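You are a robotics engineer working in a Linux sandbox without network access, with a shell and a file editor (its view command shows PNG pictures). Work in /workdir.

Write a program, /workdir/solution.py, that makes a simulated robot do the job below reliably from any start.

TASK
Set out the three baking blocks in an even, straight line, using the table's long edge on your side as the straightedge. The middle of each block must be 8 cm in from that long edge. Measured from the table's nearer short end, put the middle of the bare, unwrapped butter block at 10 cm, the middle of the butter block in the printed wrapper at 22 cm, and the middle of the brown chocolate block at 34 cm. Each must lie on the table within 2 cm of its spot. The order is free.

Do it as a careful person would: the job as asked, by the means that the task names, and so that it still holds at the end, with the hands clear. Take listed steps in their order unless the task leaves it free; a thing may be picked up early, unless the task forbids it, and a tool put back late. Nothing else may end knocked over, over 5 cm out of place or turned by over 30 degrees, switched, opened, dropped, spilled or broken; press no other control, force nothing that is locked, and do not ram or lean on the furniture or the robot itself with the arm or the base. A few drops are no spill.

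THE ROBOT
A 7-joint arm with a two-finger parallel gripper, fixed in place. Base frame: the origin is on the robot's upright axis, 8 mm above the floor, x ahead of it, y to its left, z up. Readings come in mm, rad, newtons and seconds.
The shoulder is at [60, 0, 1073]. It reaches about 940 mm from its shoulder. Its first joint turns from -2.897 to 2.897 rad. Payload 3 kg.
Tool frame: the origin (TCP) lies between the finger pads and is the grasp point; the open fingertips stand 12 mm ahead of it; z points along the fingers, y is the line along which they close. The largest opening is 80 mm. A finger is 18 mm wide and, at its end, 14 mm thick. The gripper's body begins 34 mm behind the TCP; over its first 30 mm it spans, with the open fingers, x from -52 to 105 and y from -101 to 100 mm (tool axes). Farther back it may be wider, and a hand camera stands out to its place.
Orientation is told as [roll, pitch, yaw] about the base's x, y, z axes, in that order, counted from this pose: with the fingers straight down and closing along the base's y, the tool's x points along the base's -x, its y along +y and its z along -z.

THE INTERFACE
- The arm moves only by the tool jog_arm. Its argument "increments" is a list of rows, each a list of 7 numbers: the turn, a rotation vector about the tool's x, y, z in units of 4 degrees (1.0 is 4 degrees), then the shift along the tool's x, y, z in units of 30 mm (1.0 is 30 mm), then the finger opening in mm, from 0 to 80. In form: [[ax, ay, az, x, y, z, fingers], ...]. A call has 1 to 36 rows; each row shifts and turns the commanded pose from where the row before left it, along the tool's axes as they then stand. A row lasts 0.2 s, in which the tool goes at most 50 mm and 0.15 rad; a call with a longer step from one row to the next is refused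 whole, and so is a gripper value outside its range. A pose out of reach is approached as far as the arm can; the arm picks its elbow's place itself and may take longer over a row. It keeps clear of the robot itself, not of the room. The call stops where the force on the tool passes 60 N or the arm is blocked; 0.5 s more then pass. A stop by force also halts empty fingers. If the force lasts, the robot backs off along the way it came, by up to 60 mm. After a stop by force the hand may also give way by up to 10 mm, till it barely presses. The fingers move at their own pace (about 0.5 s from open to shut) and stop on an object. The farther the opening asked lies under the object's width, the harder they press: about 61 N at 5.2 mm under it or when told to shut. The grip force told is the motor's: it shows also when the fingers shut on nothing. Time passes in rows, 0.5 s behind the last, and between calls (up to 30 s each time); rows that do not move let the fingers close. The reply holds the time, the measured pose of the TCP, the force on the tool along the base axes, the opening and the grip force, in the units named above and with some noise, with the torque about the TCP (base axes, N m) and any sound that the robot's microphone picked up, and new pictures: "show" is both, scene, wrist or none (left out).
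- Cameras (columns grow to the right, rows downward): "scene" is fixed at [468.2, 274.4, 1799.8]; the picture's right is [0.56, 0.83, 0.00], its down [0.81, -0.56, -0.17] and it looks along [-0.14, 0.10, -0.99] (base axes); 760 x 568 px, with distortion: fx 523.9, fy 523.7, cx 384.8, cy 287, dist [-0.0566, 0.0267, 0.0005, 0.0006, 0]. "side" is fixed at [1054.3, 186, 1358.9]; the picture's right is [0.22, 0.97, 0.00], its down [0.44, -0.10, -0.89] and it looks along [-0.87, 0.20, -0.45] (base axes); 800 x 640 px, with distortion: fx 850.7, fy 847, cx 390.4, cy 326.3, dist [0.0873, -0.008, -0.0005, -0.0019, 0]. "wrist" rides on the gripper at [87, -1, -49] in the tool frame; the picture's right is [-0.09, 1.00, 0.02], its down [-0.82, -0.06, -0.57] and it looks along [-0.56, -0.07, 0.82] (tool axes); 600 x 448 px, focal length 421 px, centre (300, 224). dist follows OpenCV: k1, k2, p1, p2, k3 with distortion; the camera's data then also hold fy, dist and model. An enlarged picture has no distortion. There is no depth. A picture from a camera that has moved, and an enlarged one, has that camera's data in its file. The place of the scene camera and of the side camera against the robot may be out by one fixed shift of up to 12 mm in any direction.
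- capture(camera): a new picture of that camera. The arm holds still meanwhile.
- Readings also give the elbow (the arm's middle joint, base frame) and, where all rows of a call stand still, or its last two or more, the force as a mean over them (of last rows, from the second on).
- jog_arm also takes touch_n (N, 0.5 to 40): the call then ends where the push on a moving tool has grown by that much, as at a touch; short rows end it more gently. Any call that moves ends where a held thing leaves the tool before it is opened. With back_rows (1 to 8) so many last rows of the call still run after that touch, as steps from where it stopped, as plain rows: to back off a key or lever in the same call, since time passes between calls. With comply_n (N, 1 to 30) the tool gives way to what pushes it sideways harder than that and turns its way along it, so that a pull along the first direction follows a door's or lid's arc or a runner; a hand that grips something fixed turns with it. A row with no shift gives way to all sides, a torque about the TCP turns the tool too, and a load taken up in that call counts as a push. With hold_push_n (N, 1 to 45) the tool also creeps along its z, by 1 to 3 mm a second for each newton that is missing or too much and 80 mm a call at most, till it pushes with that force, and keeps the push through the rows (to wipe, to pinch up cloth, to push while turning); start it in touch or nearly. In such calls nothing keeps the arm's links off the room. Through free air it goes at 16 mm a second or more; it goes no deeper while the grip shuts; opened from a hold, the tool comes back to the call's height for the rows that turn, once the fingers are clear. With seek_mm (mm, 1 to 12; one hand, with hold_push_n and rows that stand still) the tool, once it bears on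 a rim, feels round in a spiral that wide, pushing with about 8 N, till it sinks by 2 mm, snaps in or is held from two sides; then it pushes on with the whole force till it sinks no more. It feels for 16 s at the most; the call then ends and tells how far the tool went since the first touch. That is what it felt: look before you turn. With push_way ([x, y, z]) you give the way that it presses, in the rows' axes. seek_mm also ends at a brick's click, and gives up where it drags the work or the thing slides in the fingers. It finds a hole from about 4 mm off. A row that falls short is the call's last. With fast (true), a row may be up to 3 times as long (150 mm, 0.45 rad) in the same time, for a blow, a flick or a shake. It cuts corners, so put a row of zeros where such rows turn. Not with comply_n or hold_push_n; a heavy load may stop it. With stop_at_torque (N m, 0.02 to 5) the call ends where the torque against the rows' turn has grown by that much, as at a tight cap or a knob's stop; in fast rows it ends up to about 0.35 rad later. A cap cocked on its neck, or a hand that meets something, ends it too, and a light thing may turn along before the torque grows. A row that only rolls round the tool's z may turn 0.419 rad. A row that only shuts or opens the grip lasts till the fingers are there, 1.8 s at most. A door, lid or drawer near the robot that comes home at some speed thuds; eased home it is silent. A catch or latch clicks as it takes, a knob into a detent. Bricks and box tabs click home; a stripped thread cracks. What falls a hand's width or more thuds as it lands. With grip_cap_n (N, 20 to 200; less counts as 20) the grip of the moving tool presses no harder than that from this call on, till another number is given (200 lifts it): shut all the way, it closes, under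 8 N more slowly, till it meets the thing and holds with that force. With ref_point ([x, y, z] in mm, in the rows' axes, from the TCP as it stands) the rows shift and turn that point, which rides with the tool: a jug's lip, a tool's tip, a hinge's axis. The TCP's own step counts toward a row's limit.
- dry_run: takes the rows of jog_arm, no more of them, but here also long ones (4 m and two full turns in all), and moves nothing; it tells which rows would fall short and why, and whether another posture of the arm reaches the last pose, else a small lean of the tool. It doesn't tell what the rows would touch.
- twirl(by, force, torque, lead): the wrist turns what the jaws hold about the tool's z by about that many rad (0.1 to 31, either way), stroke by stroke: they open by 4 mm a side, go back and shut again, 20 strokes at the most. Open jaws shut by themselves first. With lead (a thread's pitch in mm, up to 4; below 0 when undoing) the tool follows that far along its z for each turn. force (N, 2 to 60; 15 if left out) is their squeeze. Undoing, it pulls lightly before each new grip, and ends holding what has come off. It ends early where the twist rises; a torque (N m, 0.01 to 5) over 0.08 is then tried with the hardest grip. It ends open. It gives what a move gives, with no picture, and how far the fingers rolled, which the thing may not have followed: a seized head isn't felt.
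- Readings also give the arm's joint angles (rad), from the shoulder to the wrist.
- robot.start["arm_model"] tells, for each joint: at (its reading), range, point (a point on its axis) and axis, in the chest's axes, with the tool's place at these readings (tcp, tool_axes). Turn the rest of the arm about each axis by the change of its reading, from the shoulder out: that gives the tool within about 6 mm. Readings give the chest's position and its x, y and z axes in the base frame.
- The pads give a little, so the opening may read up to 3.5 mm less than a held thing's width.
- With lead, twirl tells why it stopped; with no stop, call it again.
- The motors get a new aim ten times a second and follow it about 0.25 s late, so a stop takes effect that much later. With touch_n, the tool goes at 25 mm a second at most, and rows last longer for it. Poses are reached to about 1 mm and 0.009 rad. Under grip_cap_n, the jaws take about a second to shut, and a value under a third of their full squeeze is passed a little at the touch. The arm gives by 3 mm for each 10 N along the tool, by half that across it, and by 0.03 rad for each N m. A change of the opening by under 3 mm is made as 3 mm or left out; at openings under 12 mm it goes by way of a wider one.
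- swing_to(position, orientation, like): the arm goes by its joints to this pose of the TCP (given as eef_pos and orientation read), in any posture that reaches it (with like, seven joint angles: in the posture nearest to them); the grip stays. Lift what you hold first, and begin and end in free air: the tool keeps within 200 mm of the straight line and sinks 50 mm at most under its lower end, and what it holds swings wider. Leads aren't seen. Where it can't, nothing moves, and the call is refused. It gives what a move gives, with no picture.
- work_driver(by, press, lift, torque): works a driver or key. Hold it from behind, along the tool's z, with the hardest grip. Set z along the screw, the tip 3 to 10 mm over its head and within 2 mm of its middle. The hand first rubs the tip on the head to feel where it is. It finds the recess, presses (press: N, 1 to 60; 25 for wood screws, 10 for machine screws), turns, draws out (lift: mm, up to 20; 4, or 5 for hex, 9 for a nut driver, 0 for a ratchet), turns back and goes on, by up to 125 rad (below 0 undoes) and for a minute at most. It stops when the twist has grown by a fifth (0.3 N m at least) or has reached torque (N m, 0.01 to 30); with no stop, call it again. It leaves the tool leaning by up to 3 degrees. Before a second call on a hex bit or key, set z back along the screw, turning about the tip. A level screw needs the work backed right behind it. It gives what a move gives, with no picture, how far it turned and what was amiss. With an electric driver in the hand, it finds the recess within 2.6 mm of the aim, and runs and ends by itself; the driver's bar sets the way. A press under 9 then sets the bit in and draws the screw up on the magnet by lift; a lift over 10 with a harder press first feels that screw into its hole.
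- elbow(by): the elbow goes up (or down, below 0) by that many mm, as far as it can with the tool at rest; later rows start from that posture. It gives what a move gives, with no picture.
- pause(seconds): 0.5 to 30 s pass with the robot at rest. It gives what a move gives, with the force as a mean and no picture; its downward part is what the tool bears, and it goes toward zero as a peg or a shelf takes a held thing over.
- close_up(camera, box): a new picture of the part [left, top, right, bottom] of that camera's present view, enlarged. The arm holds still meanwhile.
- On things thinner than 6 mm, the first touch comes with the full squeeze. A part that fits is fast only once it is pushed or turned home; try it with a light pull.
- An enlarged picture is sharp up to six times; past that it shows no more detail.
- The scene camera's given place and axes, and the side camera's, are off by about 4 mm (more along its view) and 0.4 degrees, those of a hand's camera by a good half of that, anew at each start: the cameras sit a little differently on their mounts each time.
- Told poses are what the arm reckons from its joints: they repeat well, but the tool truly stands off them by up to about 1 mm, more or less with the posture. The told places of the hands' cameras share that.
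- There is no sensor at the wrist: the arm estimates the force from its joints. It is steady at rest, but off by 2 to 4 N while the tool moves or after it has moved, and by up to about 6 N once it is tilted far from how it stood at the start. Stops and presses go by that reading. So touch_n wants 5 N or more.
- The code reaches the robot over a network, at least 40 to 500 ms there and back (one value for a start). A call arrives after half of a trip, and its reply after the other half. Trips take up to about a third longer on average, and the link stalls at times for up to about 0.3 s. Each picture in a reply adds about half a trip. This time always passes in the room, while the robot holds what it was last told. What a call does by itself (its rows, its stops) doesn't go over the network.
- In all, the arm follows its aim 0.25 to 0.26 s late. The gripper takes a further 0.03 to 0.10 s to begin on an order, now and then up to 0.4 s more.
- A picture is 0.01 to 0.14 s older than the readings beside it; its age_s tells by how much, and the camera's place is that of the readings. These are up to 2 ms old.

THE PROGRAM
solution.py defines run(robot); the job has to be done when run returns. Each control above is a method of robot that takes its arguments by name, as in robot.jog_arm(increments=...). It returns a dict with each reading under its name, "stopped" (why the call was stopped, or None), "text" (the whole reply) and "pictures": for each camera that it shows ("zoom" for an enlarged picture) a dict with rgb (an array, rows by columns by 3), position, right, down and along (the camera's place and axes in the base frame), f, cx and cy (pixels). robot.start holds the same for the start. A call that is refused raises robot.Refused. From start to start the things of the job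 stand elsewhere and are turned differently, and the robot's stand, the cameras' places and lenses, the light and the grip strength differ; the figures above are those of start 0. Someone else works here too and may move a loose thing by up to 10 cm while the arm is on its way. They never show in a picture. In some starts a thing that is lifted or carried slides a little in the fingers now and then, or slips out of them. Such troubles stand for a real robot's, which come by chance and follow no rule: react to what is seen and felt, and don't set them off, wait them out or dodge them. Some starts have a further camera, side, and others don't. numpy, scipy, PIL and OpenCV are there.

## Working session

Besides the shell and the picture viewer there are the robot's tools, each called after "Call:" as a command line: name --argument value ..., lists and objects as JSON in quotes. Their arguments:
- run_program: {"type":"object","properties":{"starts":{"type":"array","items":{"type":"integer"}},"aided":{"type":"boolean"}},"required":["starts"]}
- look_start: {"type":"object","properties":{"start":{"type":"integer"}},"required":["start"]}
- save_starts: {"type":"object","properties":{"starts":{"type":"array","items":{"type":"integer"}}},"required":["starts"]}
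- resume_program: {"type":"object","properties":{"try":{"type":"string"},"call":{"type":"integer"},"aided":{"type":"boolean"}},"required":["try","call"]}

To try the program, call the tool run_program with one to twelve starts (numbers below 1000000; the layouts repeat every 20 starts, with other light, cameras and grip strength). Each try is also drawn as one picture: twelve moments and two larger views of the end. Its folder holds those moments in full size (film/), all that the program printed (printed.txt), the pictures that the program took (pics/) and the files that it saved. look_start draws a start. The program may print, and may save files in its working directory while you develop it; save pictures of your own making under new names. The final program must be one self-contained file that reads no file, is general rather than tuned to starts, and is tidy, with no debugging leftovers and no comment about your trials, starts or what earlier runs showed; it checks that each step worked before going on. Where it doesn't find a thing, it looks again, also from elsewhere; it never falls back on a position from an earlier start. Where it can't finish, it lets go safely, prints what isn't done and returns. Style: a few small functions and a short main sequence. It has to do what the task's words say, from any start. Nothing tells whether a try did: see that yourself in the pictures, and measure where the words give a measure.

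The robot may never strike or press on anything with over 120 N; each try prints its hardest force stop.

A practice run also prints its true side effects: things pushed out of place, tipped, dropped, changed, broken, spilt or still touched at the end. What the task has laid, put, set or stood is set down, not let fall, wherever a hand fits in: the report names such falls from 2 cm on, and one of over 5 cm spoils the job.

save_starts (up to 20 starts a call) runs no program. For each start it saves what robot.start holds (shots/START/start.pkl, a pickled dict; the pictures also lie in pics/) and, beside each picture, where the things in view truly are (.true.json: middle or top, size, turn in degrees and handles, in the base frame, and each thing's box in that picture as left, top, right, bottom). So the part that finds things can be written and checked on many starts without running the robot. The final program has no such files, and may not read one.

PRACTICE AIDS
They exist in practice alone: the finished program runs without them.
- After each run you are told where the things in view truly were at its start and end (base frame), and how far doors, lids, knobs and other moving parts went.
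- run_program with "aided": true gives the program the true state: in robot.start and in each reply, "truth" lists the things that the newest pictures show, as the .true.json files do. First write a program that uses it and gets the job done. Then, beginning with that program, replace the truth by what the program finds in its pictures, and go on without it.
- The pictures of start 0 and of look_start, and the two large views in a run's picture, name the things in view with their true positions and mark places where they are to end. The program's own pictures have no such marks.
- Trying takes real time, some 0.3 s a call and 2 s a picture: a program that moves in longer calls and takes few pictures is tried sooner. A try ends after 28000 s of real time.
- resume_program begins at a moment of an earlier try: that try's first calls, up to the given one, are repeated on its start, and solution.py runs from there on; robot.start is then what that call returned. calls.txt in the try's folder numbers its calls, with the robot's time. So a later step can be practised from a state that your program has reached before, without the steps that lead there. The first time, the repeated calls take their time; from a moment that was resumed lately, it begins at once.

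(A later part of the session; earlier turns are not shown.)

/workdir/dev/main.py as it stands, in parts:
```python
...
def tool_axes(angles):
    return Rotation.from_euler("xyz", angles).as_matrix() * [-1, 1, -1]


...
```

```bash
cd /workdir && cat dev/main.py
```

```text
"""Sets two butter blocks and a chocolate block out in a line along the table's long edge.

The hand camera measures the table's corner, then surveys the top. The blocks are soft and would
dent in the grip, so they are slid with the fingers. The top is surveyed anew after each push,
until all blocks are seen on their spots.
Lengths are in mm, angles in rad.
"""
from dataclasses import dataclass, replace
from functools import cache, lru_cache
from heapq import heappop, heappush
from itertools import count, islice, product

import cv2
import numpy as np
from scipy import ndimage as ndi
from scipy.integrate import cumulative_trapezoid
from scipy.interpolate import CubicHermiteSpline
from scipy.optimize import least_squares
from scipy.spatial import KDTree
from scipy.spatial.transform import Rotation

WRAPPED, BARE, CHOCOLATE = "wrapped butter", "bare butter", "chocolate"
SIZES = {WRAPPED: (118, 62, 62), BARE: (80, 62, 58), CHOCOLATE: (70, 50, 20)}  # nominal
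FROM_END = {BARE: 100, WRAPPED: 220, CHOCOLATE: 340}
FROM_EDGE = 80
ON_SPOT = 8  # a block seen farther than this from its spot is moved again
SQUARE = np.radians(12)  # and so is one that lies more askew than this
MAX_ROUNDS = 30
MAX_SETBACKS = 8  # in a row

WORKTOP = 900.0  # usual height of a worktop; it only aims the looks that measure this one
SHOULDER = np.array([60.0, 0.0, 1073.0])
MAX_STRETCH = 714  # shoulder to wrist, a little short of a straight elbow
WRIST_MIDDLE, WRIST_SWING = np.radians([50, 145])  # the hand's yaw, counted from the arm's bearing
BODY_BOXES = np.array([[(-26, 26), (-102, 102), (-200, -34)],  # the gripper and its camera bracket,
                       [(-53, 112), (-25, 25), (-200, -42)]])  # as ranges in the tool frame
OPEN = 80
FINGERTIP = 12
FINGER_SIDE = 10.3  # from the TCP to where the fingers' sides push
RUN_UP = 8  # the fingers come down this far behind a block that they push
HOVER = 100  # over the table, clear of what stands on it
TOUCH_N, BUMP_N = 6, 12
BURNT_OUT = 5.45  # the log lightness from which a picture loses its colours


class Failed(Exception):
    """A step did not work."""


# ---------------------------------------------------------------- geometry

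@dataclass(eq=False)
class Frame:
    """A level frame. A block's frame lies in the middle of its top, x along its length."""
    origin: np.ndarray
    yaw: float
    size: tuple = (0, 0, 0)
    way: int = 1  # -1 mirrors x

    def axes(self):
        cos, sin = np.cos(self.yaw), np.sin(self.yaw)
        return np.array([[self.way * cos, -sin, 0], [self.way * sin, cos, 0], [0, 0, 1]])

    def at(self, x, y, z=0.0):
        return self.origin + np.stack(np.broadcast_arrays(x, y, z), -1) @ self.axes().T

    def grid(self, xs, ys, z=0.0):
        return self.at(*np.meshgrid(xs, ys), z)

    def local(self, points):
        return (points - self.origin) @ self.axes()

    def turned(self, quarters):
        """The same block, counted from another of its sides."""
        return Frame(self.origin, self.yaw + quarters * np.pi / 2, (*np.roll(self.size[:2], quarters), self.size[2]))

    def outside(self, points):
        """How far the points lie outside the footprint."""
        return (np.abs(self.local(points)) - np.divide(self.size, 2))[..., :2].max(-1)

    def top_points(self):
        return self.grid(*(np.linspace(-side / 2, side / 2, int(side / 7)) for side in self.size[:2])).reshape(-1, 3)

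    def solid(self, margin=0, below=0):
        """The block's corners, moved out by a margin and down by some more."""
        x, y = np.divide(self.size[:2], 2) + margin
        return self.at(*corners([(-x, x), (-y, y), (-self.size[2] - below, 0)]).T)


def corners(box):
    return np.array(list(product(*box)))


def heading(yaw):
    return np.stack([np.cos(yaw), np.sin(yaw), 0 * yaw], -1)


def signed(angle, period=2 * np.pi):
    return np.add(angle, period / 2) % period - period / 2


def tool_axes(angles):
    return Rotation.from_euler("xyz", angles).as_matrix() * [-1, 1, -1]


def bearing(point):
    return np.arctan2(point[..., 1] - SHOULDER[1], point[..., 0] - SHOULDER[0])


def wrist_turn(tcp, yaw):
    """How far the wrist stands from the middle of its range."""
    return signed(yaw - bearing(tcp) - WRIST_MIDDLE)


def reachable(tcps, angles):
    """Whether the arm can pass through these poses in one go."""
    down = tool_axes(angles)[..., 2]
    flange = tcps - 207 * down - SHOULDER
    stretch = np.hypot((flange * down).sum(1), np.linalg.norm(np.cross(flange, down), axis=1) - 88)
    return stretch.max() < MAX_STRETCH and np.abs(np.unwrap(wrist_turn(tcps, angles[:, 2]))).max() < WRIST_SWING


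def finger_boxes(opening):
    """The fingers' ends and knuckles as [x, y, z] ranges in the tool frame."""
    return np.array([[(-9, 9), sorted((side * opening / 2, side * (opening / 2 + thick))), (-34, end)]
                     for thick, end in ((14, FINGERTIP), (26, -14)) for side in (1, -1)])


# ---------------------------------------------------------------- pictures

def camera_axes(pic):
    return np.array([pic["right"], pic["down"], pic["along"]])


def project(pic, points):
    ray = (points - pic["position"]) @ camera_axes(pic).T
    flat = ray[..., :2] / np.maximum(ray[..., 2:], 1.0)
    k1, k2 = pic.get("dist", (0, 0))[:2]
    r2 = np.minimum((flat ** 2).sum(-1, keepdims=True), 1.5)
    return np.float32(pic["f"] * (1 + r2 * (k1 + r2 * k2)) * flat + [pic["cx"], pic["cy"]])


def unhidden(pic, solids):
    """A mask of the pixels that convex solids, given by their corners, leave free."""
    mask = np.ones(pic["rgb"].shape[:2], np.uint8)
    for solid in solids:
        cv2.fillConvexPoly(mask, cv2.convexHull(np.int32(project(pic, solid))), 0)
    return mask


def prepared(pic, fingers=()):
    """Adds log colours (lightness, red over green, green over blue) and a mask of the clear view."""
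    logs = np.log(cv2.GaussianBlur(np.float32(pic["rgb"]), (0, 0), 0.8) + 15)
    colour = logs @ np.float32([[1 / 3, 1, 0], [1 / 3, -1, 1], [1 / 3, 0, -1]])
    return dict(pic, colour=colour, clear=unhidden(pic, fingers))


def sample_pixels(pic, pixels):
    """The picture's colours at a grid of pixels, and whether the view is clear there."""
    colour = cv2.remap(pic["colour"], pixels, None, cv2.INTER_LINEAR, borderMode=cv2.BORDER_REPLICATE)
    return colour, cv2.remap(pic["clear"], pixels, None, cv2.INTER_NEAREST) > 0


def sample(pic, points):
    return sample_pixels(pic, project(pic, points))


def sample_all(pics, points):
    return map(np.array, zip(*(sample(pic, points) for pic in pics)))


def contrast(colour, sigma, axes):
    return np.linalg.norm(ndi.gaussian_gradient_magnitude(colour * [1, 2, 2], sigma, axes=axes), axis=-1)


def on_level(eye, rays, z):
    """Where rays from the eye meet the height z."""
    return eye + rays * (z - eye[2]) / rays[..., 2:]


# ---------------------------------------------------------------- the arm

class Hand:
    """Moves the tool, checks that it arrived, and takes pictures with the hand camera."""

    def __init__(self, robot):
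        self.robot, self.state = robot, robot.start
        self.fingers = OPEN
        self.camera_error = np.zeros(3)  # of its told place, in its own axes
        camera = robot.start["pictures"]["wrist"]
        self.eye = (camera["position"] - self.tcp) @ self.axes
        self.gaze = camera["along"] @ self.axes

    @property
    def tcp(self):
        return np.array(self.state["eef_pos"])

    @property
    def axes(self):
        return tool_axes(self.state["orientation"])

    def check_at(self, tcp):
        if np.linalg.norm(self.tcp - tcp) > 5:
            raise Failed(f"the hand fell short of its aim ({self.state['stopped']})")

    def swing(self, tcp, angles):
        """Goes through free air to a pose, ending with the elbow up."""
        flange = tcp - 207 * tool_axes(angles)[:, 2]
        upright = np.array([bearing(flange), 0.2, 0, 1.7, 0, 1.1, -WRIST_MIDDLE - wrist_turn(flange, angles[2])])
        try:
            self.state = self.robot.swing_to(position=tcp.tolist(), orientation=signed(angles).tolist(),
                                             like=upright.tolist())
        except self.robot.Refused as refusal:
            raise Failed(f"a pose is out of reach ({refusal})") from None
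        self.check_at(tcp)

    def follow(self, tcps, all_axes, **options):
        """Goes through the poses, one a row, until something stops it."""
        rows, tcp, axes = [], self.tcp, self.axes
        for next_tcp, next_axes in zip(tcps, all_axes):
            turn = Rotation.from_matrix(axes.T @ next_axes).as_rotvec(degrees=True)
            rows.append(np.r_[turn / 4, (next_tcp - tcp) @ axes / 30, self.fingers].tolist())
            tcp, axes = next_tcp, next_axes
        self.state = self.robot.jog_arm(increments=rows[:36], **options)
        if rows[36:] and not self.state["stopped"]:
            self.follow(tcps[36:], all_axes[36:], **options)

    def jog(self, tcp, step=25.0, **options):
        """Goes straight toward a place, `step` a row at most."""
        tcps = np.linspace(self.tcp, tcp, int(np.linalg.norm(tcp - self.tcp) / step) + 2)[1:]
        self.follow(tcps, [self.axes] * len(tcps), **options)

    def move(self, tcp, step=25.0, **options):
        self.jog(tcp, step, **options)
        self.check_at(tcp)

    def feel_toward(self, tcp, step):
        """Creeps on until a second touch confirms a first, as the force is noisy: where that was, or None."""
        touch = None
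        while True:
            self.jog(tcp, step, touch_n=TOUCH_N)
            if not self.state["stopped"]:
                return None
            if touch is not None and np.linalg.norm(self.tcp - tcp) > np.linalg.norm(touch - tcp) - 2:
                return touch
            touch = self.tcp

    def set_fingers(self, opening):
        self.fingers = float(opening)
        self.state = self.robot.jog_arm(increments=[[0] * 6 + [self.fingers]] * 3)

    def picture(self):
        pic = self.robot.capture(camera="wrist")["pictures"]["wrist"]
        pic = dict(pic, position=pic["position"] + self.camera_error @ camera_axes(pic))
        fingers = finger_boxes(self.state["opening"]) + [-5, 5]
        return prepared(pic, [self.tcp + corners(box) @ self.axes.T for box in fingers])

    def look(self, eye, target, turn=3.05):
        """A picture of the target from the eye, with the hand turned so far from the arm's bearing."""
        upright = Rotation.from_euler("z", bearing(eye) + turn)
        lean, _ = Rotation.align_vectors(target - eye, upright.apply(self.gaze * [-1, 1, -1]))
        angles = (lean * upright).as_euler("xyz")
        self.swing(eye - tool_axes(angles) @ self.eye, angles)
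        return self.picture()


# ---------------------------------------------------------------- the table

def rough_edge(pic):
    """The near edge of the widest dark, even surface in reach, as a frame with y pointing inward."""
    points = Frame(np.array([0, 0, WORKTOP]), 0).grid(*[np.arange(-1100, 1100, 3.0)] * 2)
    colour, seen = sample(pic, points)
    sharp = seen & (ndi.gaussian_gradient_magnitude(colour[..., 0], 0.8) > 0.035)
    even = ndi.binary_erosion(seen & ~sharp)
    wide = ndi.binary_erosion(even, iterations=14) & (np.abs(np.hypot(*points.T[:2]).T - 600) < 200)
    if not wide.any():
        raise Failed("no table is in view")
    patches = ndi.label(even)[0]
    top = patches == np.bincount(patches[wide], np.exp(-2 * colour[wide, 0])).argmax()
    inside, rim = points[top][::20], points[ndi.binary_dilation(top, iterations=2) & sharp]
    lines = []
    for yaw in np.radians(np.arange(0, 360, 0.5)):
        inward = np.array([-np.sin(yaw), np.cos(yaw), 0])
        offsets = np.percentile(inside @ inward, 6) - np.arange(0, 80, 2.0)
        votes = (np.abs(rim @ inward - offsets[:, None]) < 4).sum(1) * (offsets > 250)
        lines.append((votes.max(), Frame(offsets[votes.argmax()] * inward + [0, 0, WORKTOP], yaw)))
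    return max(lines, key=lambda line: line[0])[1]


def border_in_strip(pic, line, x, reach):
    """The y at which the tiled floor gives way to the even table, in a strip across the line."""
    ys = np.arange(-reach, reach, 1.0)
    colour, seen = sample(pic, line.grid(np.arange(x - 30.0, x + 30), ys))
    seen, grey = seen.all(1), colour[..., 0]
    pattern = np.abs(ndi.gaussian_filter(grey, 1.2, order=(0, 1))).max(1)
    tiled = np.cumsum(np.log2(np.clip(pattern / 0.045, 0.5, 2)) * seen)
    if tiled.max() < 15 or tiled.max() - tiled[-1] < 10:
        return np.nan
    step = np.gradient(ndi.median_filter(grey.mean(1), 7)) * (np.abs(ys - ys[tiled.argmax()]) <= 5)
    return np.average(ys, weights=step ** 4 + 1e-20)


def find_border(pic, line, xs, reach):
    """Two points on the straight border that most strips across the line agree on."""
    ys = np.array([border_in_strip(pic, line, x, reach) for x in xs])
    level = ys - np.linspace(-0.08, 0.08, 17)[:, None] * xs
    agreeing = (np.abs(level[:, None] - level[..., None]) < 2).reshape(-1, len(xs))
    good = agreeing[agreeing.sum(1).argmax()]
    if good.sum() < 5:
        raise Failed("the table's edge is not in view")
    ends = xs[good][[0, -1]]
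    return line.at(ends, np.polyval(np.polyfit(xs[good], ys[good], 1), ends))


def find_borders(pic, table, reach):
    """Points on the long edge and on the short end, near where `table` has them."""
    end = Frame(table.origin, table.yaw - table.way * np.pi / 2, way=-table.way)
    return (find_border(pic, table, np.arange(40.0, 380, 10), 70),
            find_border(pic, end, np.arange(55.0, 260, 10), reach))


def fit_table(sightings, guess):
    """The table's corner and the hand camera's mounting error that best explain the sightings."""
    def table_of(p):
        return replace(guess, origin=guess.at(*p[:2]), yaw=guess.yaw + p[2])

    def misfit(p):
        return np.concatenate([table_of(p).local(points + p[3:] @ camera_axes(pic))[:, axis]
                               for pic, borders in sightings for points, axis in zip(borders, (1, 0))] + [p[3:] / 6])

    fit = least_squares(misfit, np.zeros(6), x_scale="jac", loss="soft_l1")
    if np.median(np.abs(fit.fun)) > 2:
        raise Failed("the views of the table's corner disagree")
    return table_of(fit.x), fit.x[3:]


def measure_corner(hand, guess):
    """Finds the corner near the guess and measures it from straight above, with the camera turned several ways."""
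    pic = hand.look(guess.at(0, 0, 400), guess.at(50, 30))
    table, _ = fit_table([(pic, find_borders(pic, guess, 250))], guess)
    sightings = []
    for target, turn in (((60, 60), 3.05), ((110, 90), 2.5), ((20, 20), 1.8), ((60, 70), 0.6), ((100, 100), -1.1)):
        try:
            pic = hand.look(table.at(12, 12, 310), table.at(*target), turn)
            sightings.append((pic, find_borders(pic, table, 60)))
        except Failed as trouble:
            print(f"Leaving out one view of the corner: {trouble}.")
< truncated lines 349-504 >
...kew_of(table, block))
    return 170 + 0.5 * distance + 100 * skew if distance > ON_SPOT or skew > SQUARE else 0


@dataclass
class Scene:
    table: Frame
    blocks: dict
    clutter: np.ndarray

    def misplaced(self):
        """The work left for each block that has some."""
        return {name: work for name, block in self.blocks.items() if (work := work_left(self.table, name, block))}

    def obstacles(self, name):
        return np.vstack([self.clutter] + [self.blocks[other].top_points() for other in self.blocks if other != name])

    def layout(self):
        """A key that scenes share if their blocks lie nearly alike."""
        places = [(*block.origin[:2] // 4, signed(block.yaw, np.pi) // 0.1) for block in self.blocks.values()]
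        return *places, *self.misplaced()


def read_scene(pics, table):
    xs, ys = np.arange(-40, 900, 2.0), np.arange(-60, 530, 2.0)
    colours, seen = sample_all(pics, table.grid(np.arange(20, 600, 10), np.arange(40, 240, 10)))
    steel = np.median(colours[seen], axis=0)
    orders = (WRAPPED, BARE, CHOCOLATE), (BARE, WRAPPED, CHOCOLATE)
    _, blocks = max((find_blocks(order, pics, steel, table, xs, ys) for order in orders), key=lambda found: found[0])
    if missing := SIZES.keys() - blocks.keys():
        raise Failed(f"no {' and no '.join(missing)} is seen")
    return Scene(table, blocks, find_clutter(pics, table, xs, ys, blocks.values()))


def survey(hand, table, shift):
    """Looks over the table from many places, all shifted so far along and into it."""
    looks = [((70, 70), (170, 100)), ((20, 170), (100, 290)), ((130, 210), (230, 260)), ((230, 0), (250, 240)),
             ((300, 140), (220, 110)), ((390, 240), (330, 240)), ((410, 110), (400, 50)), ((460, 30), (520, 200)),
             ((530, 180), (560, 180)), ((660, 90), (620, 150))]
    pics = []
    for eye, target in np.add(looks, shift):
        try:
            pics.append(hand.look(table.at(*eye, 490), table.at(*target)))
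        except Failed as trouble:
            print(f"Leaving out one view of the table: {trouble}.")
    if len(pics) < 6:
        raise Failed("too few views show the table")
    return read_scene(pics, table)


# ---------------------------------------------------------------- planning

@dataclass
class Stance:
    """How the hand stands at a block that it pushes along the block's x."""
    yaw: float
    lean: float  # about the line along which the fingers close; it lengthens the reach
    tcp: tuple  # in the block's frame
    opening: float
    cost: float

    def axes(self):
        return tool_axes((0, self.lean, self.yaw))

    def lowest_of_body(self):
        return self.tcp[2] + min((corners(box) @ self.axes()[2]).min() for box in BODY_BOXES)

    def poses(self, path):
        """The TCP's places and angles while the block follows the path."""
        return (path[:, :3] + Rotation.from_euler("z", path[:, 3:]).apply(self.tcp),
                np.stack(np.broadcast_arrays(0, self.lean, path[:, 3] + self.yaw), -1))


@dataclass
class Push:
    name: str
    size: tuple  # of the block, with x the way that it is pushed
    path: np.ndarray  # rows of x, y, z and yaw of the block's frame
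    stances: list

    def travelled(self):
        return np.r_[0, np.linalg.norm(np.diff(self.path[:, :2], axis=0), axis=1).cumsum()]

    def way_in(self, stance):
        """The TCP's places before the push: high over the block, close over it, over the run-up and at its start."""
        (tcp,), (angles,) = stance.poses(self.path[:1])
        top, down, start = self.path[0, :3], tool_axes(angles)[:, 2], tcp - RUN_UP * heading(self.path[0, 3])
        level = top[2] - self.size[2] + HOVER
        high = on_level(top, down, level + 120) - 40 * heading(bearing(top))
        return np.array([high, on_level(top, down, level), on_level(start, down, top[2] + 32), start])

    def effort(self):
        return 100 + 0.1 * self.travelled()[-1] + 30 * np.ptp(self.path[:, 3])

    def result(self):
        """The block at the path's end, with x along its length again."""
        return Frame(self.path[-1, :3], self.path[-1, 3], self.size).turned(int(self.size[0] < self.size[1]))

    def outcome(self, scene):
        return replace(scene, blocks={**scene.blocks, self.name: self.result()})


def spread(size):
    """The opening with which both fingers bear on the block's rear face."""
    return min(size[1] - 36, 66)


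@cache
def stances(size, pad_at=None):
    """Stances, the plainest first, that push with both fingers' sides, or with one pad so far off the middle."""
    found = []
    for way, lean, bite in product((1, -1), np.radians([0, 10, 20, 29, 37, 45]), (35, 25, 15, 9)):
        depth, cost = bite - FINGERTIP * np.cos(lean) - 9 * np.sin(lean), 40 * lean + min(size[2] - 5, 35) - bite
        behind = size[0] / 2 + FINGER_SIDE / np.cos(lean) + depth * np.tan(lean)
        if bite > size[2] - 5:
            continue
        if pad_at is None:
            found.append(Stance(np.arccos(way), way * lean, (-behind, 0, -depth), spread(size), cost))
        else:
            found.append(Stance(np.arcsin(way), lean, ((OPEN - size[0]) / 2, pad_at, -depth), OPEN, cost + 30))
    return sorted((stance for stance in found if stance.lowest_of_body() > -size[2]), key=lambda stance: stance.cost)


def bend(block, turn, radius, length):
    """The path that turns along an arc and goes on straight."""
    steps = np.linspace(0, length, int(length / 5) + 2)
    yaws = block.yaw + np.clip(turn, -steps / radius, steps / radius)
    return np.c_[block.origin + cumulative_trapezoid(heading(yaws), steps, axis=0, initial=0), yaws]


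def paths(block, turn, spot):
    """Paths with this turn: some way on, abreast of the spot, past it, and right onto it if the block can follow."""
    radius = 0.3 * (block.size[0] ** 2 + block.size[1] ** 2) / (spread(block.size) / 2 + 14)
    bent = bend(block, turn, radius, arc := abs(turn) * radius)[-1]
    abreast = arc + (spot - bent[:3]) @ heading(bent[3])
    lengths = 45, max(110, arc), abreast, abreast + 45
    yield from (bend(block, turn, radius, length) for length in lengths if length > 2)
    chord = np.linalg.norm(spot - block.origin)
    spline = CubicHermiteSpline([0, 1], [block.origin, spot], chord * heading(block.yaw + np.array([0, turn])))
    parts = np.linspace(0, 1, int(chord / 5) + 4)
    yaws = np.unwrap(np.arctan2(*spline(parts, 1).T[1::-1]))
    if (radius * np.abs(np.diff(yaws)) < np.linalg.norm(np.diff(spline(parts), axis=0), axis=1)).all():
        yield np.c_[spline(parts), yaws]


def pushes(table, name, block):
    """Pushes on each face that leave the block as it lies or square it; for a far one also nudges with one pad."""
    skew, spot = skew_of(table, block), spot_of(table, name)
    quarter = np.copysign(np.pi / 2, skew)
    for face in map(block.turned, range(4)):
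        for turn in -skew, quarter - skew, 0 if abs(skew) > 0.1 else -quarter - skew:
            yield from (Push(name, face.size, path, stances(face.size)) for path in paths(face, turn, spot))
        if np.linalg.norm(face.origin - SHOULDER) > 780 and face.size[0] < OPEN - 2 * RUN_UP:
            for pad_at, length in product((-22, -12, 12, 22), (45, 90)):
                radius = (face.size[0] ** 2 + face.size[1] ** 2) / abs(4 * pad_at)
                path = bend(face, -np.copysign(np.pi, pad_at), radius, length)
                yield Push(name, face.size, path, stances(face.size, pad_at))


@lru_cache(maxsize=300)
def rated_pushes(table, name, block):
    """Each push with its effort less the work that it gets done."""
    before = work_left(table, name, block)
    return [(push.effort() + work_left(table, name, push.result()) - before, push)
            for push in pushes(table, name, block)]


def block_crowding(scene, push, passing):
    """The cost of the block's passing near things; infinite if it may drift into them or to the table's edge."""
    drift = 0.06 * push.travelled() - 2
    inside = scene.table.local(push.path[:, :3])[:, :2].min(1)
    room = Frame(np.zeros(3), 0, push.size).outside(passing).min(1, initial=np.inf) - drift.clip(max=10)
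    if room.min() < 0 or (inside < (inside[0] + drift).clip(max=55)).any():
        return np.inf
    return 3 * max(12 - room.min(), 0)


def hand_crowding(stance, parts, points):
    """The cost of parts of the hand passing near points in the block's frame; infinite if they may meet."""
    points = (points - stance.tcp) @ stance.axes()
    low, high = np.moveaxis(parts, -1, 0)[:, :, None]
    room = np.linalg.norm(np.maximum(low - points, points - high).clip(0), axis=-1).min(1, initial=np.inf)
    return np.inf if room.min() < 2 else (np.maximum(9 - room, 0) ** 2).sum()


def best_stance(scene, push, mishaps):
    """The stance that suits the push best, away from places where the hand failed before: (cost, stance)."""
    points = scene.obstacles(push.name)
    points = points[KDTree(push.path[:, :2]).query(points[:, :2])[0] < 190]
    passing = (points - push.path[:, None, :3]) @ Rotation.from_euler("z", push.path[:, 3:]).as_matrix()
    base, best = block_crowding(scene, push, passing), (np.inf, None)
    if base == np.inf:
        return best
    points = np.vstack([*passing, passing[0] + [RUN_UP, 0, 0]])
    points = thinned(points[(points[:, 2] > -44) & (np.hypot(*points.T[:2]) < 190)])
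    with_top = np.vstack([points, Frame(np.zeros(3), 0, push.size).top_points()])
    for stance in push.stances:
        if base + stance.cost >= best[0]:
            break
        tcps, angles = stance.poses(push.path)
        if reachable(tcps, angles) and reachable(push.way_in(stance), angles[:1]):
            repeats = sum(np.linalg.norm(tcps[0] - place) < 10 for place in mishaps)
            crowding = (hand_crowding(stance, finger_boxes(stance.opening), points)
                        + hand_crowding(stance, BODY_BOXES, with_top))
            best = min(best, (base + stance.cost + crowding + 60 * repeats, stance), key=lambda option: option[0])
    return best


def outcomes(start, mishaps):
    """Scenes that series of pushes lead to, the most promising first, each with its first push and stance."""
    queue, ticket, known = [(0, 0, start, None, None)], count(1), set()
    while queue:
        rating, _, scene, unchecked, first = heappop(queue)
        after = unchecked.outcome(scene) if unchecked else scene
        if after.layout() in known:
            continue
        if unchecked:
            cost, stance = best_stance(scene, unchecked, mishaps)
            if stance:
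                heappush(queue, (rating + cost, next(ticket), after, None, first or (unchecked, stance)))
            continue
        known.add(scene.layout())
        yield scene, first
        for name, block in scene.blocks.items():
            for change, push in rated_pushes(scene.table, name, block):
                heappush(queue, (rating + change, next(ticket), scene, push, first))


def next_push(start, mishaps):
    """The push and stance that begin a cheap way to get all blocks onto their spots, or else the nearest to it."""
    least, best = np.inf, None
    for scene, first in islice(outcomes(start, mishaps), 1500):
        if (work := sum(scene.misplaced().values())) < least:
            least, best = work, first
        if not work:
            break
    if not best:
        raise Failed("the hand has no room to push the blocks")
    return best


# ---------------------------------------------------------------- moving a block

def outline_shows(pic, block):
    """Whether the picture has sharp edges along most of where the block's outline should be."""
    outline, sharp = cv2.convexHull(project(pic, block.solid(margin=-1)))[:, 0], []
    for start, end in zip(outline, np.roll(outline, -1, axis=0)):
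        length = np.linalg.norm(end - start)
        across = np.outer(np.arange(-14, 15), (end - start)[::-1] * [1, -1] / length)
        colour, seen = sample_pixels(pic, np.float32(np.linspace(start, end, int(length / 4) + 2)[:, None] + across))
        change = contrast(ndi.uniform_filter1d(colour, 3, axis=0), 1, (1,))
        telling = seen.all(1) & (colour[..., 0].min(1) < BURNT_OUT)
        sharp.extend((change.max(1) - np.median(change, axis=1) > 0.018)[telling])
    return sum(sharp) > 0.75 * len(sharp)


def come_down(hand, scene, push, stance):
    """Looks at the block from close by, then feels its way down to just short of where the push begins."""
    _, (angles,) = stance.poses(push.path[:1])
    high, close, over_start, start = push.way_in(stance)
    hand.swing(high, angles)
    hand.move((high + close) / 2)
    hand.move(close, touch_n=BUMP_N)
    if not outline_shows(hand.picture(), scene.blocks[push.name]):
        raise Failed(f"the {push.name} is not where it was")
    hand.set_fingers(stance.opening)
    hand.move(over_start, touch_n=BUMP_N)
    if hand.feel_toward(start, step=3) is not None:
        raise Failed(f"the fingers met something on their way down to the {push.name}")
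    hand.check_at(start)


def draw_clear(hand):
    hand.jog(hand.tcp - 70 * hand.axes[:, 2], step=15)
    hand.jog(hand.tcp + [0, 0, 90] - 40 * heading(bearing(hand.tcp)))
    hand.set_fingers(OPEN)


def slide(hand, scene, push, stance):
    """Pushes a block along its path; the hand ends clear whatever happens."""
    tcps, angles = stance.poses(push.path)
    try:
        come_down(hand, scene, push, stance)
        hand.follow(tcps, tool_axes(angles), touch_n=BUMP_N)
        stopped = hand.state["stopped"]
        hand.jog(hand.tcp - 5 * heading(hand.state["orientation"][2] - stance.yaw))
    finally:
        draw_clear(hand)
    if stopped:
        raise Failed(f"the push on the {push.name} was stopped early")


def set_out(hand, table):
    """Surveys and pushes by turns. Returns the blocks that were last seen off their spots."""
    left, mishaps, setbacks, shifts = list(SIZES), [], 0, [(0, 0), (40, -35), (-35, 10)]
    for rounds_left in reversed(range(MAX_ROUNDS)):
        push = None
        try:
            scene = survey(hand, table, shifts[0])
            if not (left := list(scene.misplaced())) or not rounds_left:
                break
            push, stance = next_push(scene, mishaps)
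            slide(hand, scene, push, stance)
            setbacks = 0
        except Failed as trouble:
            print(f"Setback: {trouble}.")
            if (setbacks := setbacks + 1) > MAX_SETBACKS:
                break
            shifts.append(shifts.pop(0))
            if push:
                mishaps.append(stance.poses(push.path)[0][0])
    return left


def run(robot):
    hand = Hand(robot)
    try:
        table = feel_top(hand, find_corner(hand))
        left = set_out(hand, table)
    except (Failed, robot.Refused) as trouble:
        print(f"The blocks are not set out: {trouble}.")
    else:
        print(f"Not seen square on its spot: {', '.join(left)}." if left else "All three blocks lie on their spots.")
```

```bash
cd /workdir && cat dev/debug_tail.py; ls runs | tail -12; cat runs/030_start5006/printed.txt; cat runs/030_start5006/calls.txt | cut -c1-250 | head -150
```

```text
# ---- development instrumentation
import pickle, time as _t
np.set_printoptions(precision=1, suppress=True, linewidth=200)
LOG = dict(fit=[], scenes=[], looks=[], calls=[], moves=[])
_NM = {'butter block': WRAPPED, 'opened butter block': BARE, 'chocolate block': CHOCOLATE}
TRUTH = {}
_out = open('debug.txt', 'w')
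def dbg(*a): print(*a, file=_out, flush=True)
def _slim(p): return {k: v for k, v in p.items() if k != 'colour'}
class _Spy:
    def __init__(s, r): s.r = r; s.start = r.start; s.Refused = r.Refused
    def __getattr__(s, n):
        def call(**kw):
            x = getattr(s.r, n)(**kw)
            TRUTH.update({_NM.get(t['name'], t['name']): t for t in x.get('truth', [])})
            if n != 'capture':
                LOG['calls'].append((n, kw, {k: v for k, v in x.items() if k != 'pictures'}))
                dbg('   ' if not x['stopped'] else 'STOP', n, len(kw.get('increments', [])), kw.get('touch_n', ''), x['time'], x['eef_pos'], x['ft_force'], x['opening'], x['finger_force'], x['stopped'], x.get('sound', ''), np.array(x['joint angles']))
            return x
        return call
_fit, _read, _next, _last, _run, _scores = fit_table, read_scene, next_push, None, run, block_scores
def fit_table(s, g):
    LOG['fit'].append(([(_slim(p), b) for p, b in s], vars(g)))
    t, e = _fit(s, g); dbg('TABLE', len(s), t.origin, round(np.degrees(t.yaw), 2), e); LOG['table'] = vars(t); return t, e
_S = []
def block_scores(name, pics, steel, points, *a):
    s = _scores(name, pics, steel, points, *a); _S.append(round(float(s.max()), 2))
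    return s
_outl = outline_shows
def outline_shows(pic, block):
    name = [n for n in SIZES if SIZES[n][2] == block.size[2]][0]; r = _outl(pic, block)
    LOG['looks'].append((name, _slim(pic), block.yaw, block.origin, dict(TRUTH)))
    dbg('LOOK', r, block.origin[:2] - TRUTH[name]['centre'][:2] if name in TRUTH else ''); return r
def read_scene(pics, table):
    t0 = _t.process_time(); _S.clear()
    LOG['scenes'].append([[_slim(p) for p in pics], vars(table), {}, np.zeros((0, 3)), dict(TRUTH)])
    s = _read(pics, table); LOG['scenes'][-1][2:4] = {k: vars(b) for k, b in s.blocks.items()}, s.clutter
    dbg('SCENE', len(pics), _S[:3], *[f"{k[0]} {table.local(b.origin)[:2]} {np.degrees(skew_of(table, b)):.0f} {b.origin[:2] - TRUTH[k]['centre'][:2] if k in TRUTH else ''}" for k, b in sorted(s.blocks.items())]); return s
def next_push(scene, *a):
    t0 = _t.process_time(); m, s = _next(scene, *a)
    LOG['moves'].append((m.name, m.path, vars(s)))
    dbg('MOVE', round(_t.process_time() - t0, 1), m.name, 'yaw', round(np.degrees(s.yaw)), 'lean', round(np.degrees(s.lean)), np.array(s.tcp), s.opening, 'to', scene.table.local(m.path[-1, :3])[:2], 'turn', round(np.degrees(m.path[-1, 3] - m.path[0, 3])), 'len', round(m.travelled()[-1])); return m, s
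_feel = feel_top
def feel_top(hand, table):
    t = _feel(hand, table); dbg('TOP', t.origin, [v['foot_top_z'][0] for k, v in TRUTH.items() if k in SIZES]); return t
def run(robot):
    try: _run(_Spy(robot))
    finally: pickle.dump(LOG, open('log.pkl', 'wb'))
029_start3030
029_start3032
030_start5000
030_start5001
030_start5002
030_start5003
030_start5004
030_start5005
030_start5006
030_start5007
030_start5008
030_start5009
Setback: the push on the bare butter was stopped early.
Setback: the push on the bare butter was stopped early.
Setback: the push on the bare butter was stopped early.
Setback: the push on the bare butter was stopped early.
Setback: the push on the bare butter was stopped early.
Setback: the push on the bare butter was stopped early.
Setback: the push on the bare butter was stopped early.
Setback: the push on the bare butter was stopped early.
Setback: the push on the bare butter was stopped early.
Not seen square on its spot: wrapped butter, bare butter, chocolate.
1 0.2 s capture
2 5.7 s swing_to
3 5.9 s capture
4 7.5 s swing_to
5 7.7 s capture
6 10.4 s swing_to
7 10.6 s capture
8 12.7 s swing_to
9 12.9 s capture
10 15.3 s swing_to
11 15.5 s capture
12 18.4 s swing_to
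13 18.7 s capture
14 25.2 s swing_to
15 25.4 s capture
16 30.9 s swing_to
17 32.6 s jog_arm
18 40.2 s jog_arm
19 41.5 s jog_arm
20 43.6 s jog_arm
21 48.9 s swing_to
22 49.3 s capture
23 50.8 s swing_to
24 51.0 s capture
25 52.4 s swing_to
26 52.6 s capture
27 54.9 s swing_to
28 55.2 s capture
29 57.2 s swing_to
30 57.4 s capture
31 59.0 s swing_to
32 59.2 s capture
33 61.0 s swing_to
34 61.1 s capture
35 63.1 s swing_to
36 63.3 s capture
37 65.5 s swing_to
38 65.7 s capture
39 68.0 s swing_to
40 68.2 s capture
41 86.6 s swing_to
42 87.9 s jog_arm
43 91.1 s jog_arm
44 91.3 s capture
45 93.2 s jog_arm
46 96.4 s jog_arm
47 100.9 s jog_arm
48 103.2 s jog_arm
49 104.1 s jog_arm
50 106.6 s jog_arm
51 108.1 s jog_arm
52 109.8 s jog_arm
53 112.3 s swing_to
54 112.5 s capture
55 114.1 s swing_to
56 114.3 s capture
57 115.9 s swing_to
58 116.1 s capture
59 118.3 s swing_to
60 118.5 s capture
61 120.5 s swing_to
62 120.7 s capture
63 123.0 s swing_to
64 123.2 s capture
65 125.6 s swing_to
66 125.8 s capture
67 127.7 s swing_to
68 127.9 s capture
69 130.7 s swing_to
70 130.9 s capture
71 132.3 s swing_to
72 132.5 s capture
73 148.4 s swing_to
74 149.8 s jog_arm
75 153.0 s jog_arm
76 153.2 s capture
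77 155.0 s jog_arm
78 158.0 s jog_arm
79 162.6 s jog_arm
80 164.9 s jog_arm
81 165.8 s jog_arm
82 167.5 s jog_arm
83 169.1 s jog_arm
84 170.8 s jog_arm
85 173.7 s swing_to
86 174.0 s capture
87 175.5 s swing_to
88 175.7 s capture
89 177.9 s swing_to
90 178.1 s capture
91 181.2 s swing_to
92 181.4 s capture
93 183.4 s swing_to
94 183.6 s capture
95 185.3 s swing_to
96 185.5 s capture
97 187.1 s swing_to
98 187.3 s capture
99 189.3 s swing_to
100 189.5 s capture
101 191.5 s swing_to
102 191.7 s capture
103 193.0 s swing_to
104 193.3 s capture
105 209.9 s swing_to
106 211.2 s jog_arm
107 214.4 s jog_arm
108 214.6 s capture
109 216.2 s jog_arm
110 219.4 s jog_arm
111 223.9 s jog_arm
112 226.3 s jog_arm
113 227.2 s jog_arm
114 228.9 s jog_arm
115 230.4 s jog_arm
116 232.0 s jog_arm
117 234.1 s swing_to
118 234.3 s capture
119 236.7 s swing_to
120 236.8 s capture
121 238.1 s swing_to
122 238.3 s capture
123 241.3 s swing_to
124 241.6 s capture
125 243.5 s swing_to
126 243.8 s capture
127 245.4 s swing_to
128 245.7 s capture
129 247.4 s swing_to
130 247.6 s capture
131 249.6 s swing_to
132 249.8 s capture
133 251.8 s swing_to
134 252.0 s capture
135 253.5 s swing_to
136 253.7 s capture
137 268.1 s swing_to
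138 269.4 s jog_arm
139 272.7 s jog_arm
140 272.9 s capture
141 274.5 s jog_arm
142 277.6 s jog_arm
143 282.1 s jog_arm
144 284.4 s jog_arm
145 285.3 s jog_arm
146 287.0 s jog_arm
147 288.5 s jog_arm
148 290.2 s jog_arm
149 292.4 s swing_to
150 292.6 s capture
```

```bash
cd /workdir && sed -n 345,506p dev/main.py
```

```text
            sightings.append((pic, find_borders(pic, table, 60)))
        except Failed as trouble:
            print(f"Leaving out one view of the corner: {trouble}.")
    if len(sightings) < 3:
        raise Failed("too few views show the table's corner")
    table, hand.camera_error = fit_table(sightings, table)
    return table


def find_corner(hand):
    """The frame in the table's nearer corner: x along the long edge, y inward."""
    for distance, way in product((250, 450, 100), (1, -1)):
        try:
            edge = rough_edge(prepared(hand.robot.capture(camera="scene")["pictures"]["scene"]))
            return measure_corner(hand, Frame(edge.at(-way * distance, 0), edge.yaw, way=way))
        except Failed as trouble:
            print(f"Looking elsewhere for the table's corner: {trouble}.")
    raise Failed("the table's corner was not found")


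def find_bare_place(hand, table):
    """The place near the corner that lies farthest from anything on the table."""
    points = table.grid(np.arange(0, 320, 2.0), np.arange(0, 260, 2.0))
    for eye in (130, 40), (260, 80), (40, 120):
        colour, seen = sample(hand.look(table.at(*eye, 440), table.at(150, 130)), points)
        even = np.pad(seen & (contrast(colour, 0.8, (0, 1)) < 0.07), 1)
        room = 2 * ndi.distance_transform_edt(even)[1:-1, 1:-1]
        if room.max() >= 60:
            return points.reshape(-1, 3)[room.argmax()]
    raise Failed("the table has no bare place to touch")


def feel_top(hand, table):
    """The table's frame at the height of its top, felt by a light touch."""
    place = find_bare_place(hand, table)
    hand.swing(place + [0, 0, 160], (0, 0, table.yaw + np.pi / 2))
    hand.move(place + [0, 0, 60])
    touch = hand.feel_toward(place - [0, 0, 50], step=2)
    hand.move(place + [0, 0, 160])
    if touch is None:
        raise Failed("the table's top was not felt")
    return replace(table, origin=np.append(table.origin[:2], touch[2] - FINGERTIP))


# ---------------------------------------------------------------- things on the table

def likeness(name, colour, steel):
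    """How well colours, taken against the table's, suit the block: 0 to 1. Glare bleaches them."""
    light, red, yellow = np.moveaxis(colour - steel, -1, 0)
    if name == CHOCOLATE:
        return np.interp(red, (0.04, 0.16), (0, 1)) * (light < 0.4)
    yellowish = np.interp(np.maximum(yellow, yellow + red), (0.02, 0.1), (0.5, 1))
    white = np.interp(colour[..., 0] - BURNT_OUT, (0, 0.1), (0, 0.85))
    return np.maximum(yellowish * np.interp(light, (0.15, 0.45), (0, 1)), white)


def block_scores(name, pics, steel, points, turns, others):
    """How well the block's top fits by colour and outline, for each turn and each point of a 2 mm grid."""
    colours, seen = sample_all(pics, points)
    share = seen / np.maximum(seen.sum(0), 1)
    tint = (share * likeness(name, colours, steel)).sum(0)
    edges = (share * np.minimum(contrast(colours, 0.8, (1, 2)) / 0.12, 1)).sum(0)
    for other in others:
        tint[other.outside(points) < 0] = -1
    scores, stencil = [], Frame(np.zeros(3), 0).grid(*[np.arange(-80, 81, 2)] * 2)
    for turn in turns:
        out = Frame(np.zeros(3), turn, SIZES[name]).outside(stencil)
        face, rim, around = (part / part.sum() for part in (out < -2, np.abs(out) < 1.9, np.abs(out - 6) < 3))
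        scores.append(cv2.filter2D(tint, -1, face - around / 2).clip(0) * cv2.filter2D(edges, -1, rim))
    return np.array(scores)


def find_blocks(order, pics, steel, table, xs, ys):
    """Gives each block in turn its likeliest place on the table: (total score, blocks found)."""
    total, blocks, turns = 0, {}, np.radians(np.arange(-90, 90, 5))
    for name in order:
        points = table.grid(xs, ys, SIZES[name][2])
        scores = block_scores(name, pics, steel, points, turns, blocks.values()) * np.outer(ys > 8, xs > 8)
        turn, row, column = np.unravel_index(scores.argmax(), scores.shape)
        if scores.max() > (0.17 if name == CHOCOLATE else 0.28):
            rough = Frame(points[row, column], table.yaw + table.way * turns[turn], SIZES[name])
            blocks[name] = refine_block(pics, rough)
            total += scores.max()
    return total, blocks


def side_sharpness(pics, block, steps):
    """For each side of the block's top: how sharply the colour changes at these steps outward of it."""
    profiles = []
    for side in map(block.turned, range(4)):
        strip = side.grid(side.size[0] / 2 + steps, side.size[1] * np.linspace(-0.42, 0.42, 40))
        colours, seen = sample_all(pics, strip)
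        change = contrast(colours.mean(1), 1.5, (1,)) * seen.all((1, 2))[:, None]
        profiles.append(((change / (change.sum(1, keepdims=True) + 0.2)) ** 2).sum(0))
    return np.array(profiles)


def refine_block(pics, block):
    """Fits the block's outline to the edges in the pictures."""
    steps = np.arange(-8, 8.1, 0.5)
    block = max((replace(block, yaw=block.yaw + turn) for turn in np.radians(steps)),
                key=lambda turned: side_sharpness(pics, turned, steps).sum())
    likely = (side_sharpness(pics, block, steps) + 1e-5) * np.exp(-(steps / 6) ** 2)
    ahead, behind = steps[likely.argmax(1)].reshape(2, 2)
    return replace(block, origin=block.at(*(ahead - behind) / 2))


def edge_agreement(pics, table, points):
    """How well the views agree on an edge at each point, counting what they see against the table."""
    colours, seen = sample_all(pics, points)
    for pic, shown in zip(pics, seen):
        behind = table.local(on_level(pic["position"], points - pic["position"], table.origin[2]))
        shown &= (behind[..., 0] > 8) & (behind[..., 1] > 30)
    grey, count = colours[..., 0], seen.sum(0)
    detail = (grey - ndi.uniform_filter(grey, (1, 5, 5))) * seen
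    detail /= np.sqrt(ndi.uniform_filter(detail ** 2, (1, 5, 5)) + 0.035 ** 2)
    return (detail.sum(0) ** 2 - (detail ** 2).sum(0)) / np.maximum(count * (count - 1), 6)


def explained(pic, points, scores, blocks):
    """Whether a likelier point lies on the same line of sight, or a block, or its mirror image in the steel."""
    pixels = project(pic, points)
    rivals = np.array([scores[near].max() for near in KDTree(pixels).query_ball_point(pixels, 4)])
    on_blocks = pic["clear"] & ~unhidden(pic, [block.solid(margin=9, below=30) for block in blocks])
    _, (covered,) = sample_pixels(dict(pic, clear=on_blocks), pixels[None])
    return (scores < 0.8 * rivals) | (covered & (scores < 0.6))


def find_clutter(pics, table, xs, ys, blocks):
    """Points on the edges of whatever else stands on the table, at the heights where the views agree."""
    heights = np.arange(-12, 94, 3.0)
    sweep = ndi.uniform_filter([edge_agreement(pics, table, table.grid(xs, ys, z)) for z in heights], (1, 5, 5))
    score, height = sweep.max(0), heights[sweep.argmax(0)]
    sharp = (score > 0.2) & (score > 0.8 * ndi.maximum_filter(score, 7)) & (height > -8)
    points, score = table.grid(xs, ys, height)[sharp], score[sharp]
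    other = np.all([block.outside(points) > 9 for block in blocks], axis=0)
    other &= sum(explained(pic, points, score, blocks) for pic in pics) < 3
    points, evidence = points[other], np.minimum(score[other] - 0.2, 0.1)
    points = points[[evidence[near].sum() > 0.7 for near in KDTree(points).query_ball_point(points, 20)]]
    points[:, 2] = points[:, 2].clip(table.origin[2] + 14)  # an edge on the top is a low thing's foot
    return thinned(points)


def thinned(points):
    return points[np.unique(points // 4 @ [1, 1e3, 1e6], return_index=True)[1]]


@cache
def spot_of(table, name):
    return table.at(FROM_END[name], FROM_EDGE, SIZES[name][2])


def skew_of(table, block):
    return signed(block.yaw - table.yaw, np.pi / 2)


def work_left(table, name, block):
    """A rough measure of the effort that a block still takes; none if it lies square on its spot."""
    distance, skew = np.linalg.norm(block.origin - spot_of(table, name)), abs(skew_of(table, block))
    return 170 + 0.5 * distance + 100 * skew if distance > ON_SPOT or skew > SQUARE else 0
```

View /workdir/runs/030_start5006/film.png

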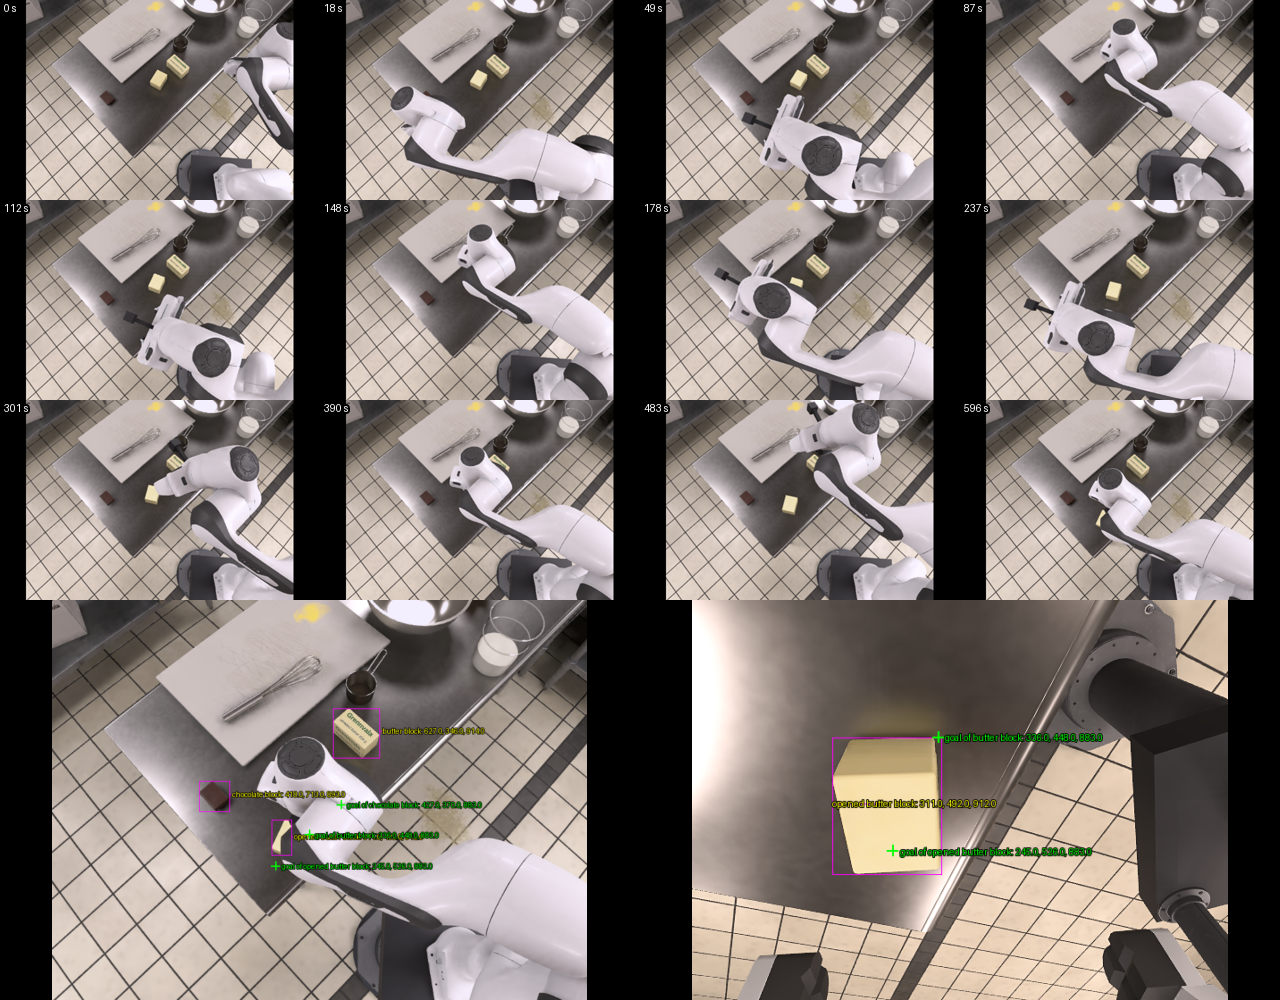

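```bash
cd /workdir && cp dev/main.py dev/main_v6.py && cat > dev/probe_tail.py <<'EOF'

def run(robot):
    np.set_printoptions(precision=1, suppress=True, linewidth=200)
    s = robot.start
    print(s["text"])
    ax = tool_axes(s["orientation"])
    print(ax)
    op = s["opening"]
    tcp = np.array(s["eef_pos"])
    way = np.array([538, 443, 0]) - tcp; way[2] = 0; way /= np.linalg.norm(way)
    print("way", way)
    for i in range(8):
        r = robot.jog_arm(increments=[[0, 0, 0, *(way @ ax * 3 / 30), op]] * 2)
        print(i, r["time"], r["eef_pos"], r["ft_force"], "along", round(float(np.array(r["ft_force"]) @ way), 1), r["ft_torque"], r["stopped"], [ (t['centre'], t.get('tilt')) for t in r.get("truth", []) if t['name'].startswith('opened')])
    r = robot.pause(seconds=1); print("pause", r["ft_force"])
    for i in range(3):
        r = robot.jog_arm(increments=[[0, 0, 0, *(way @ ax * 5 / 30), op]] * 8, touch_n=12)
        print(i, r["text"])
    r = robot.jog_arm(increments=[[0, 0, 0, *(-way @ ax * 5 / 30), op]] * 2); print(r["text"])
    r = robot.jog_arm(increments=[[0, 0, 0, *(way @ ax * 5 / 30), op]] * 8, touch_n=12); print(r["text"])
EOF
cat dev/main.py dev/probe_tail.py > solution.py
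```

```text
(no output)
```

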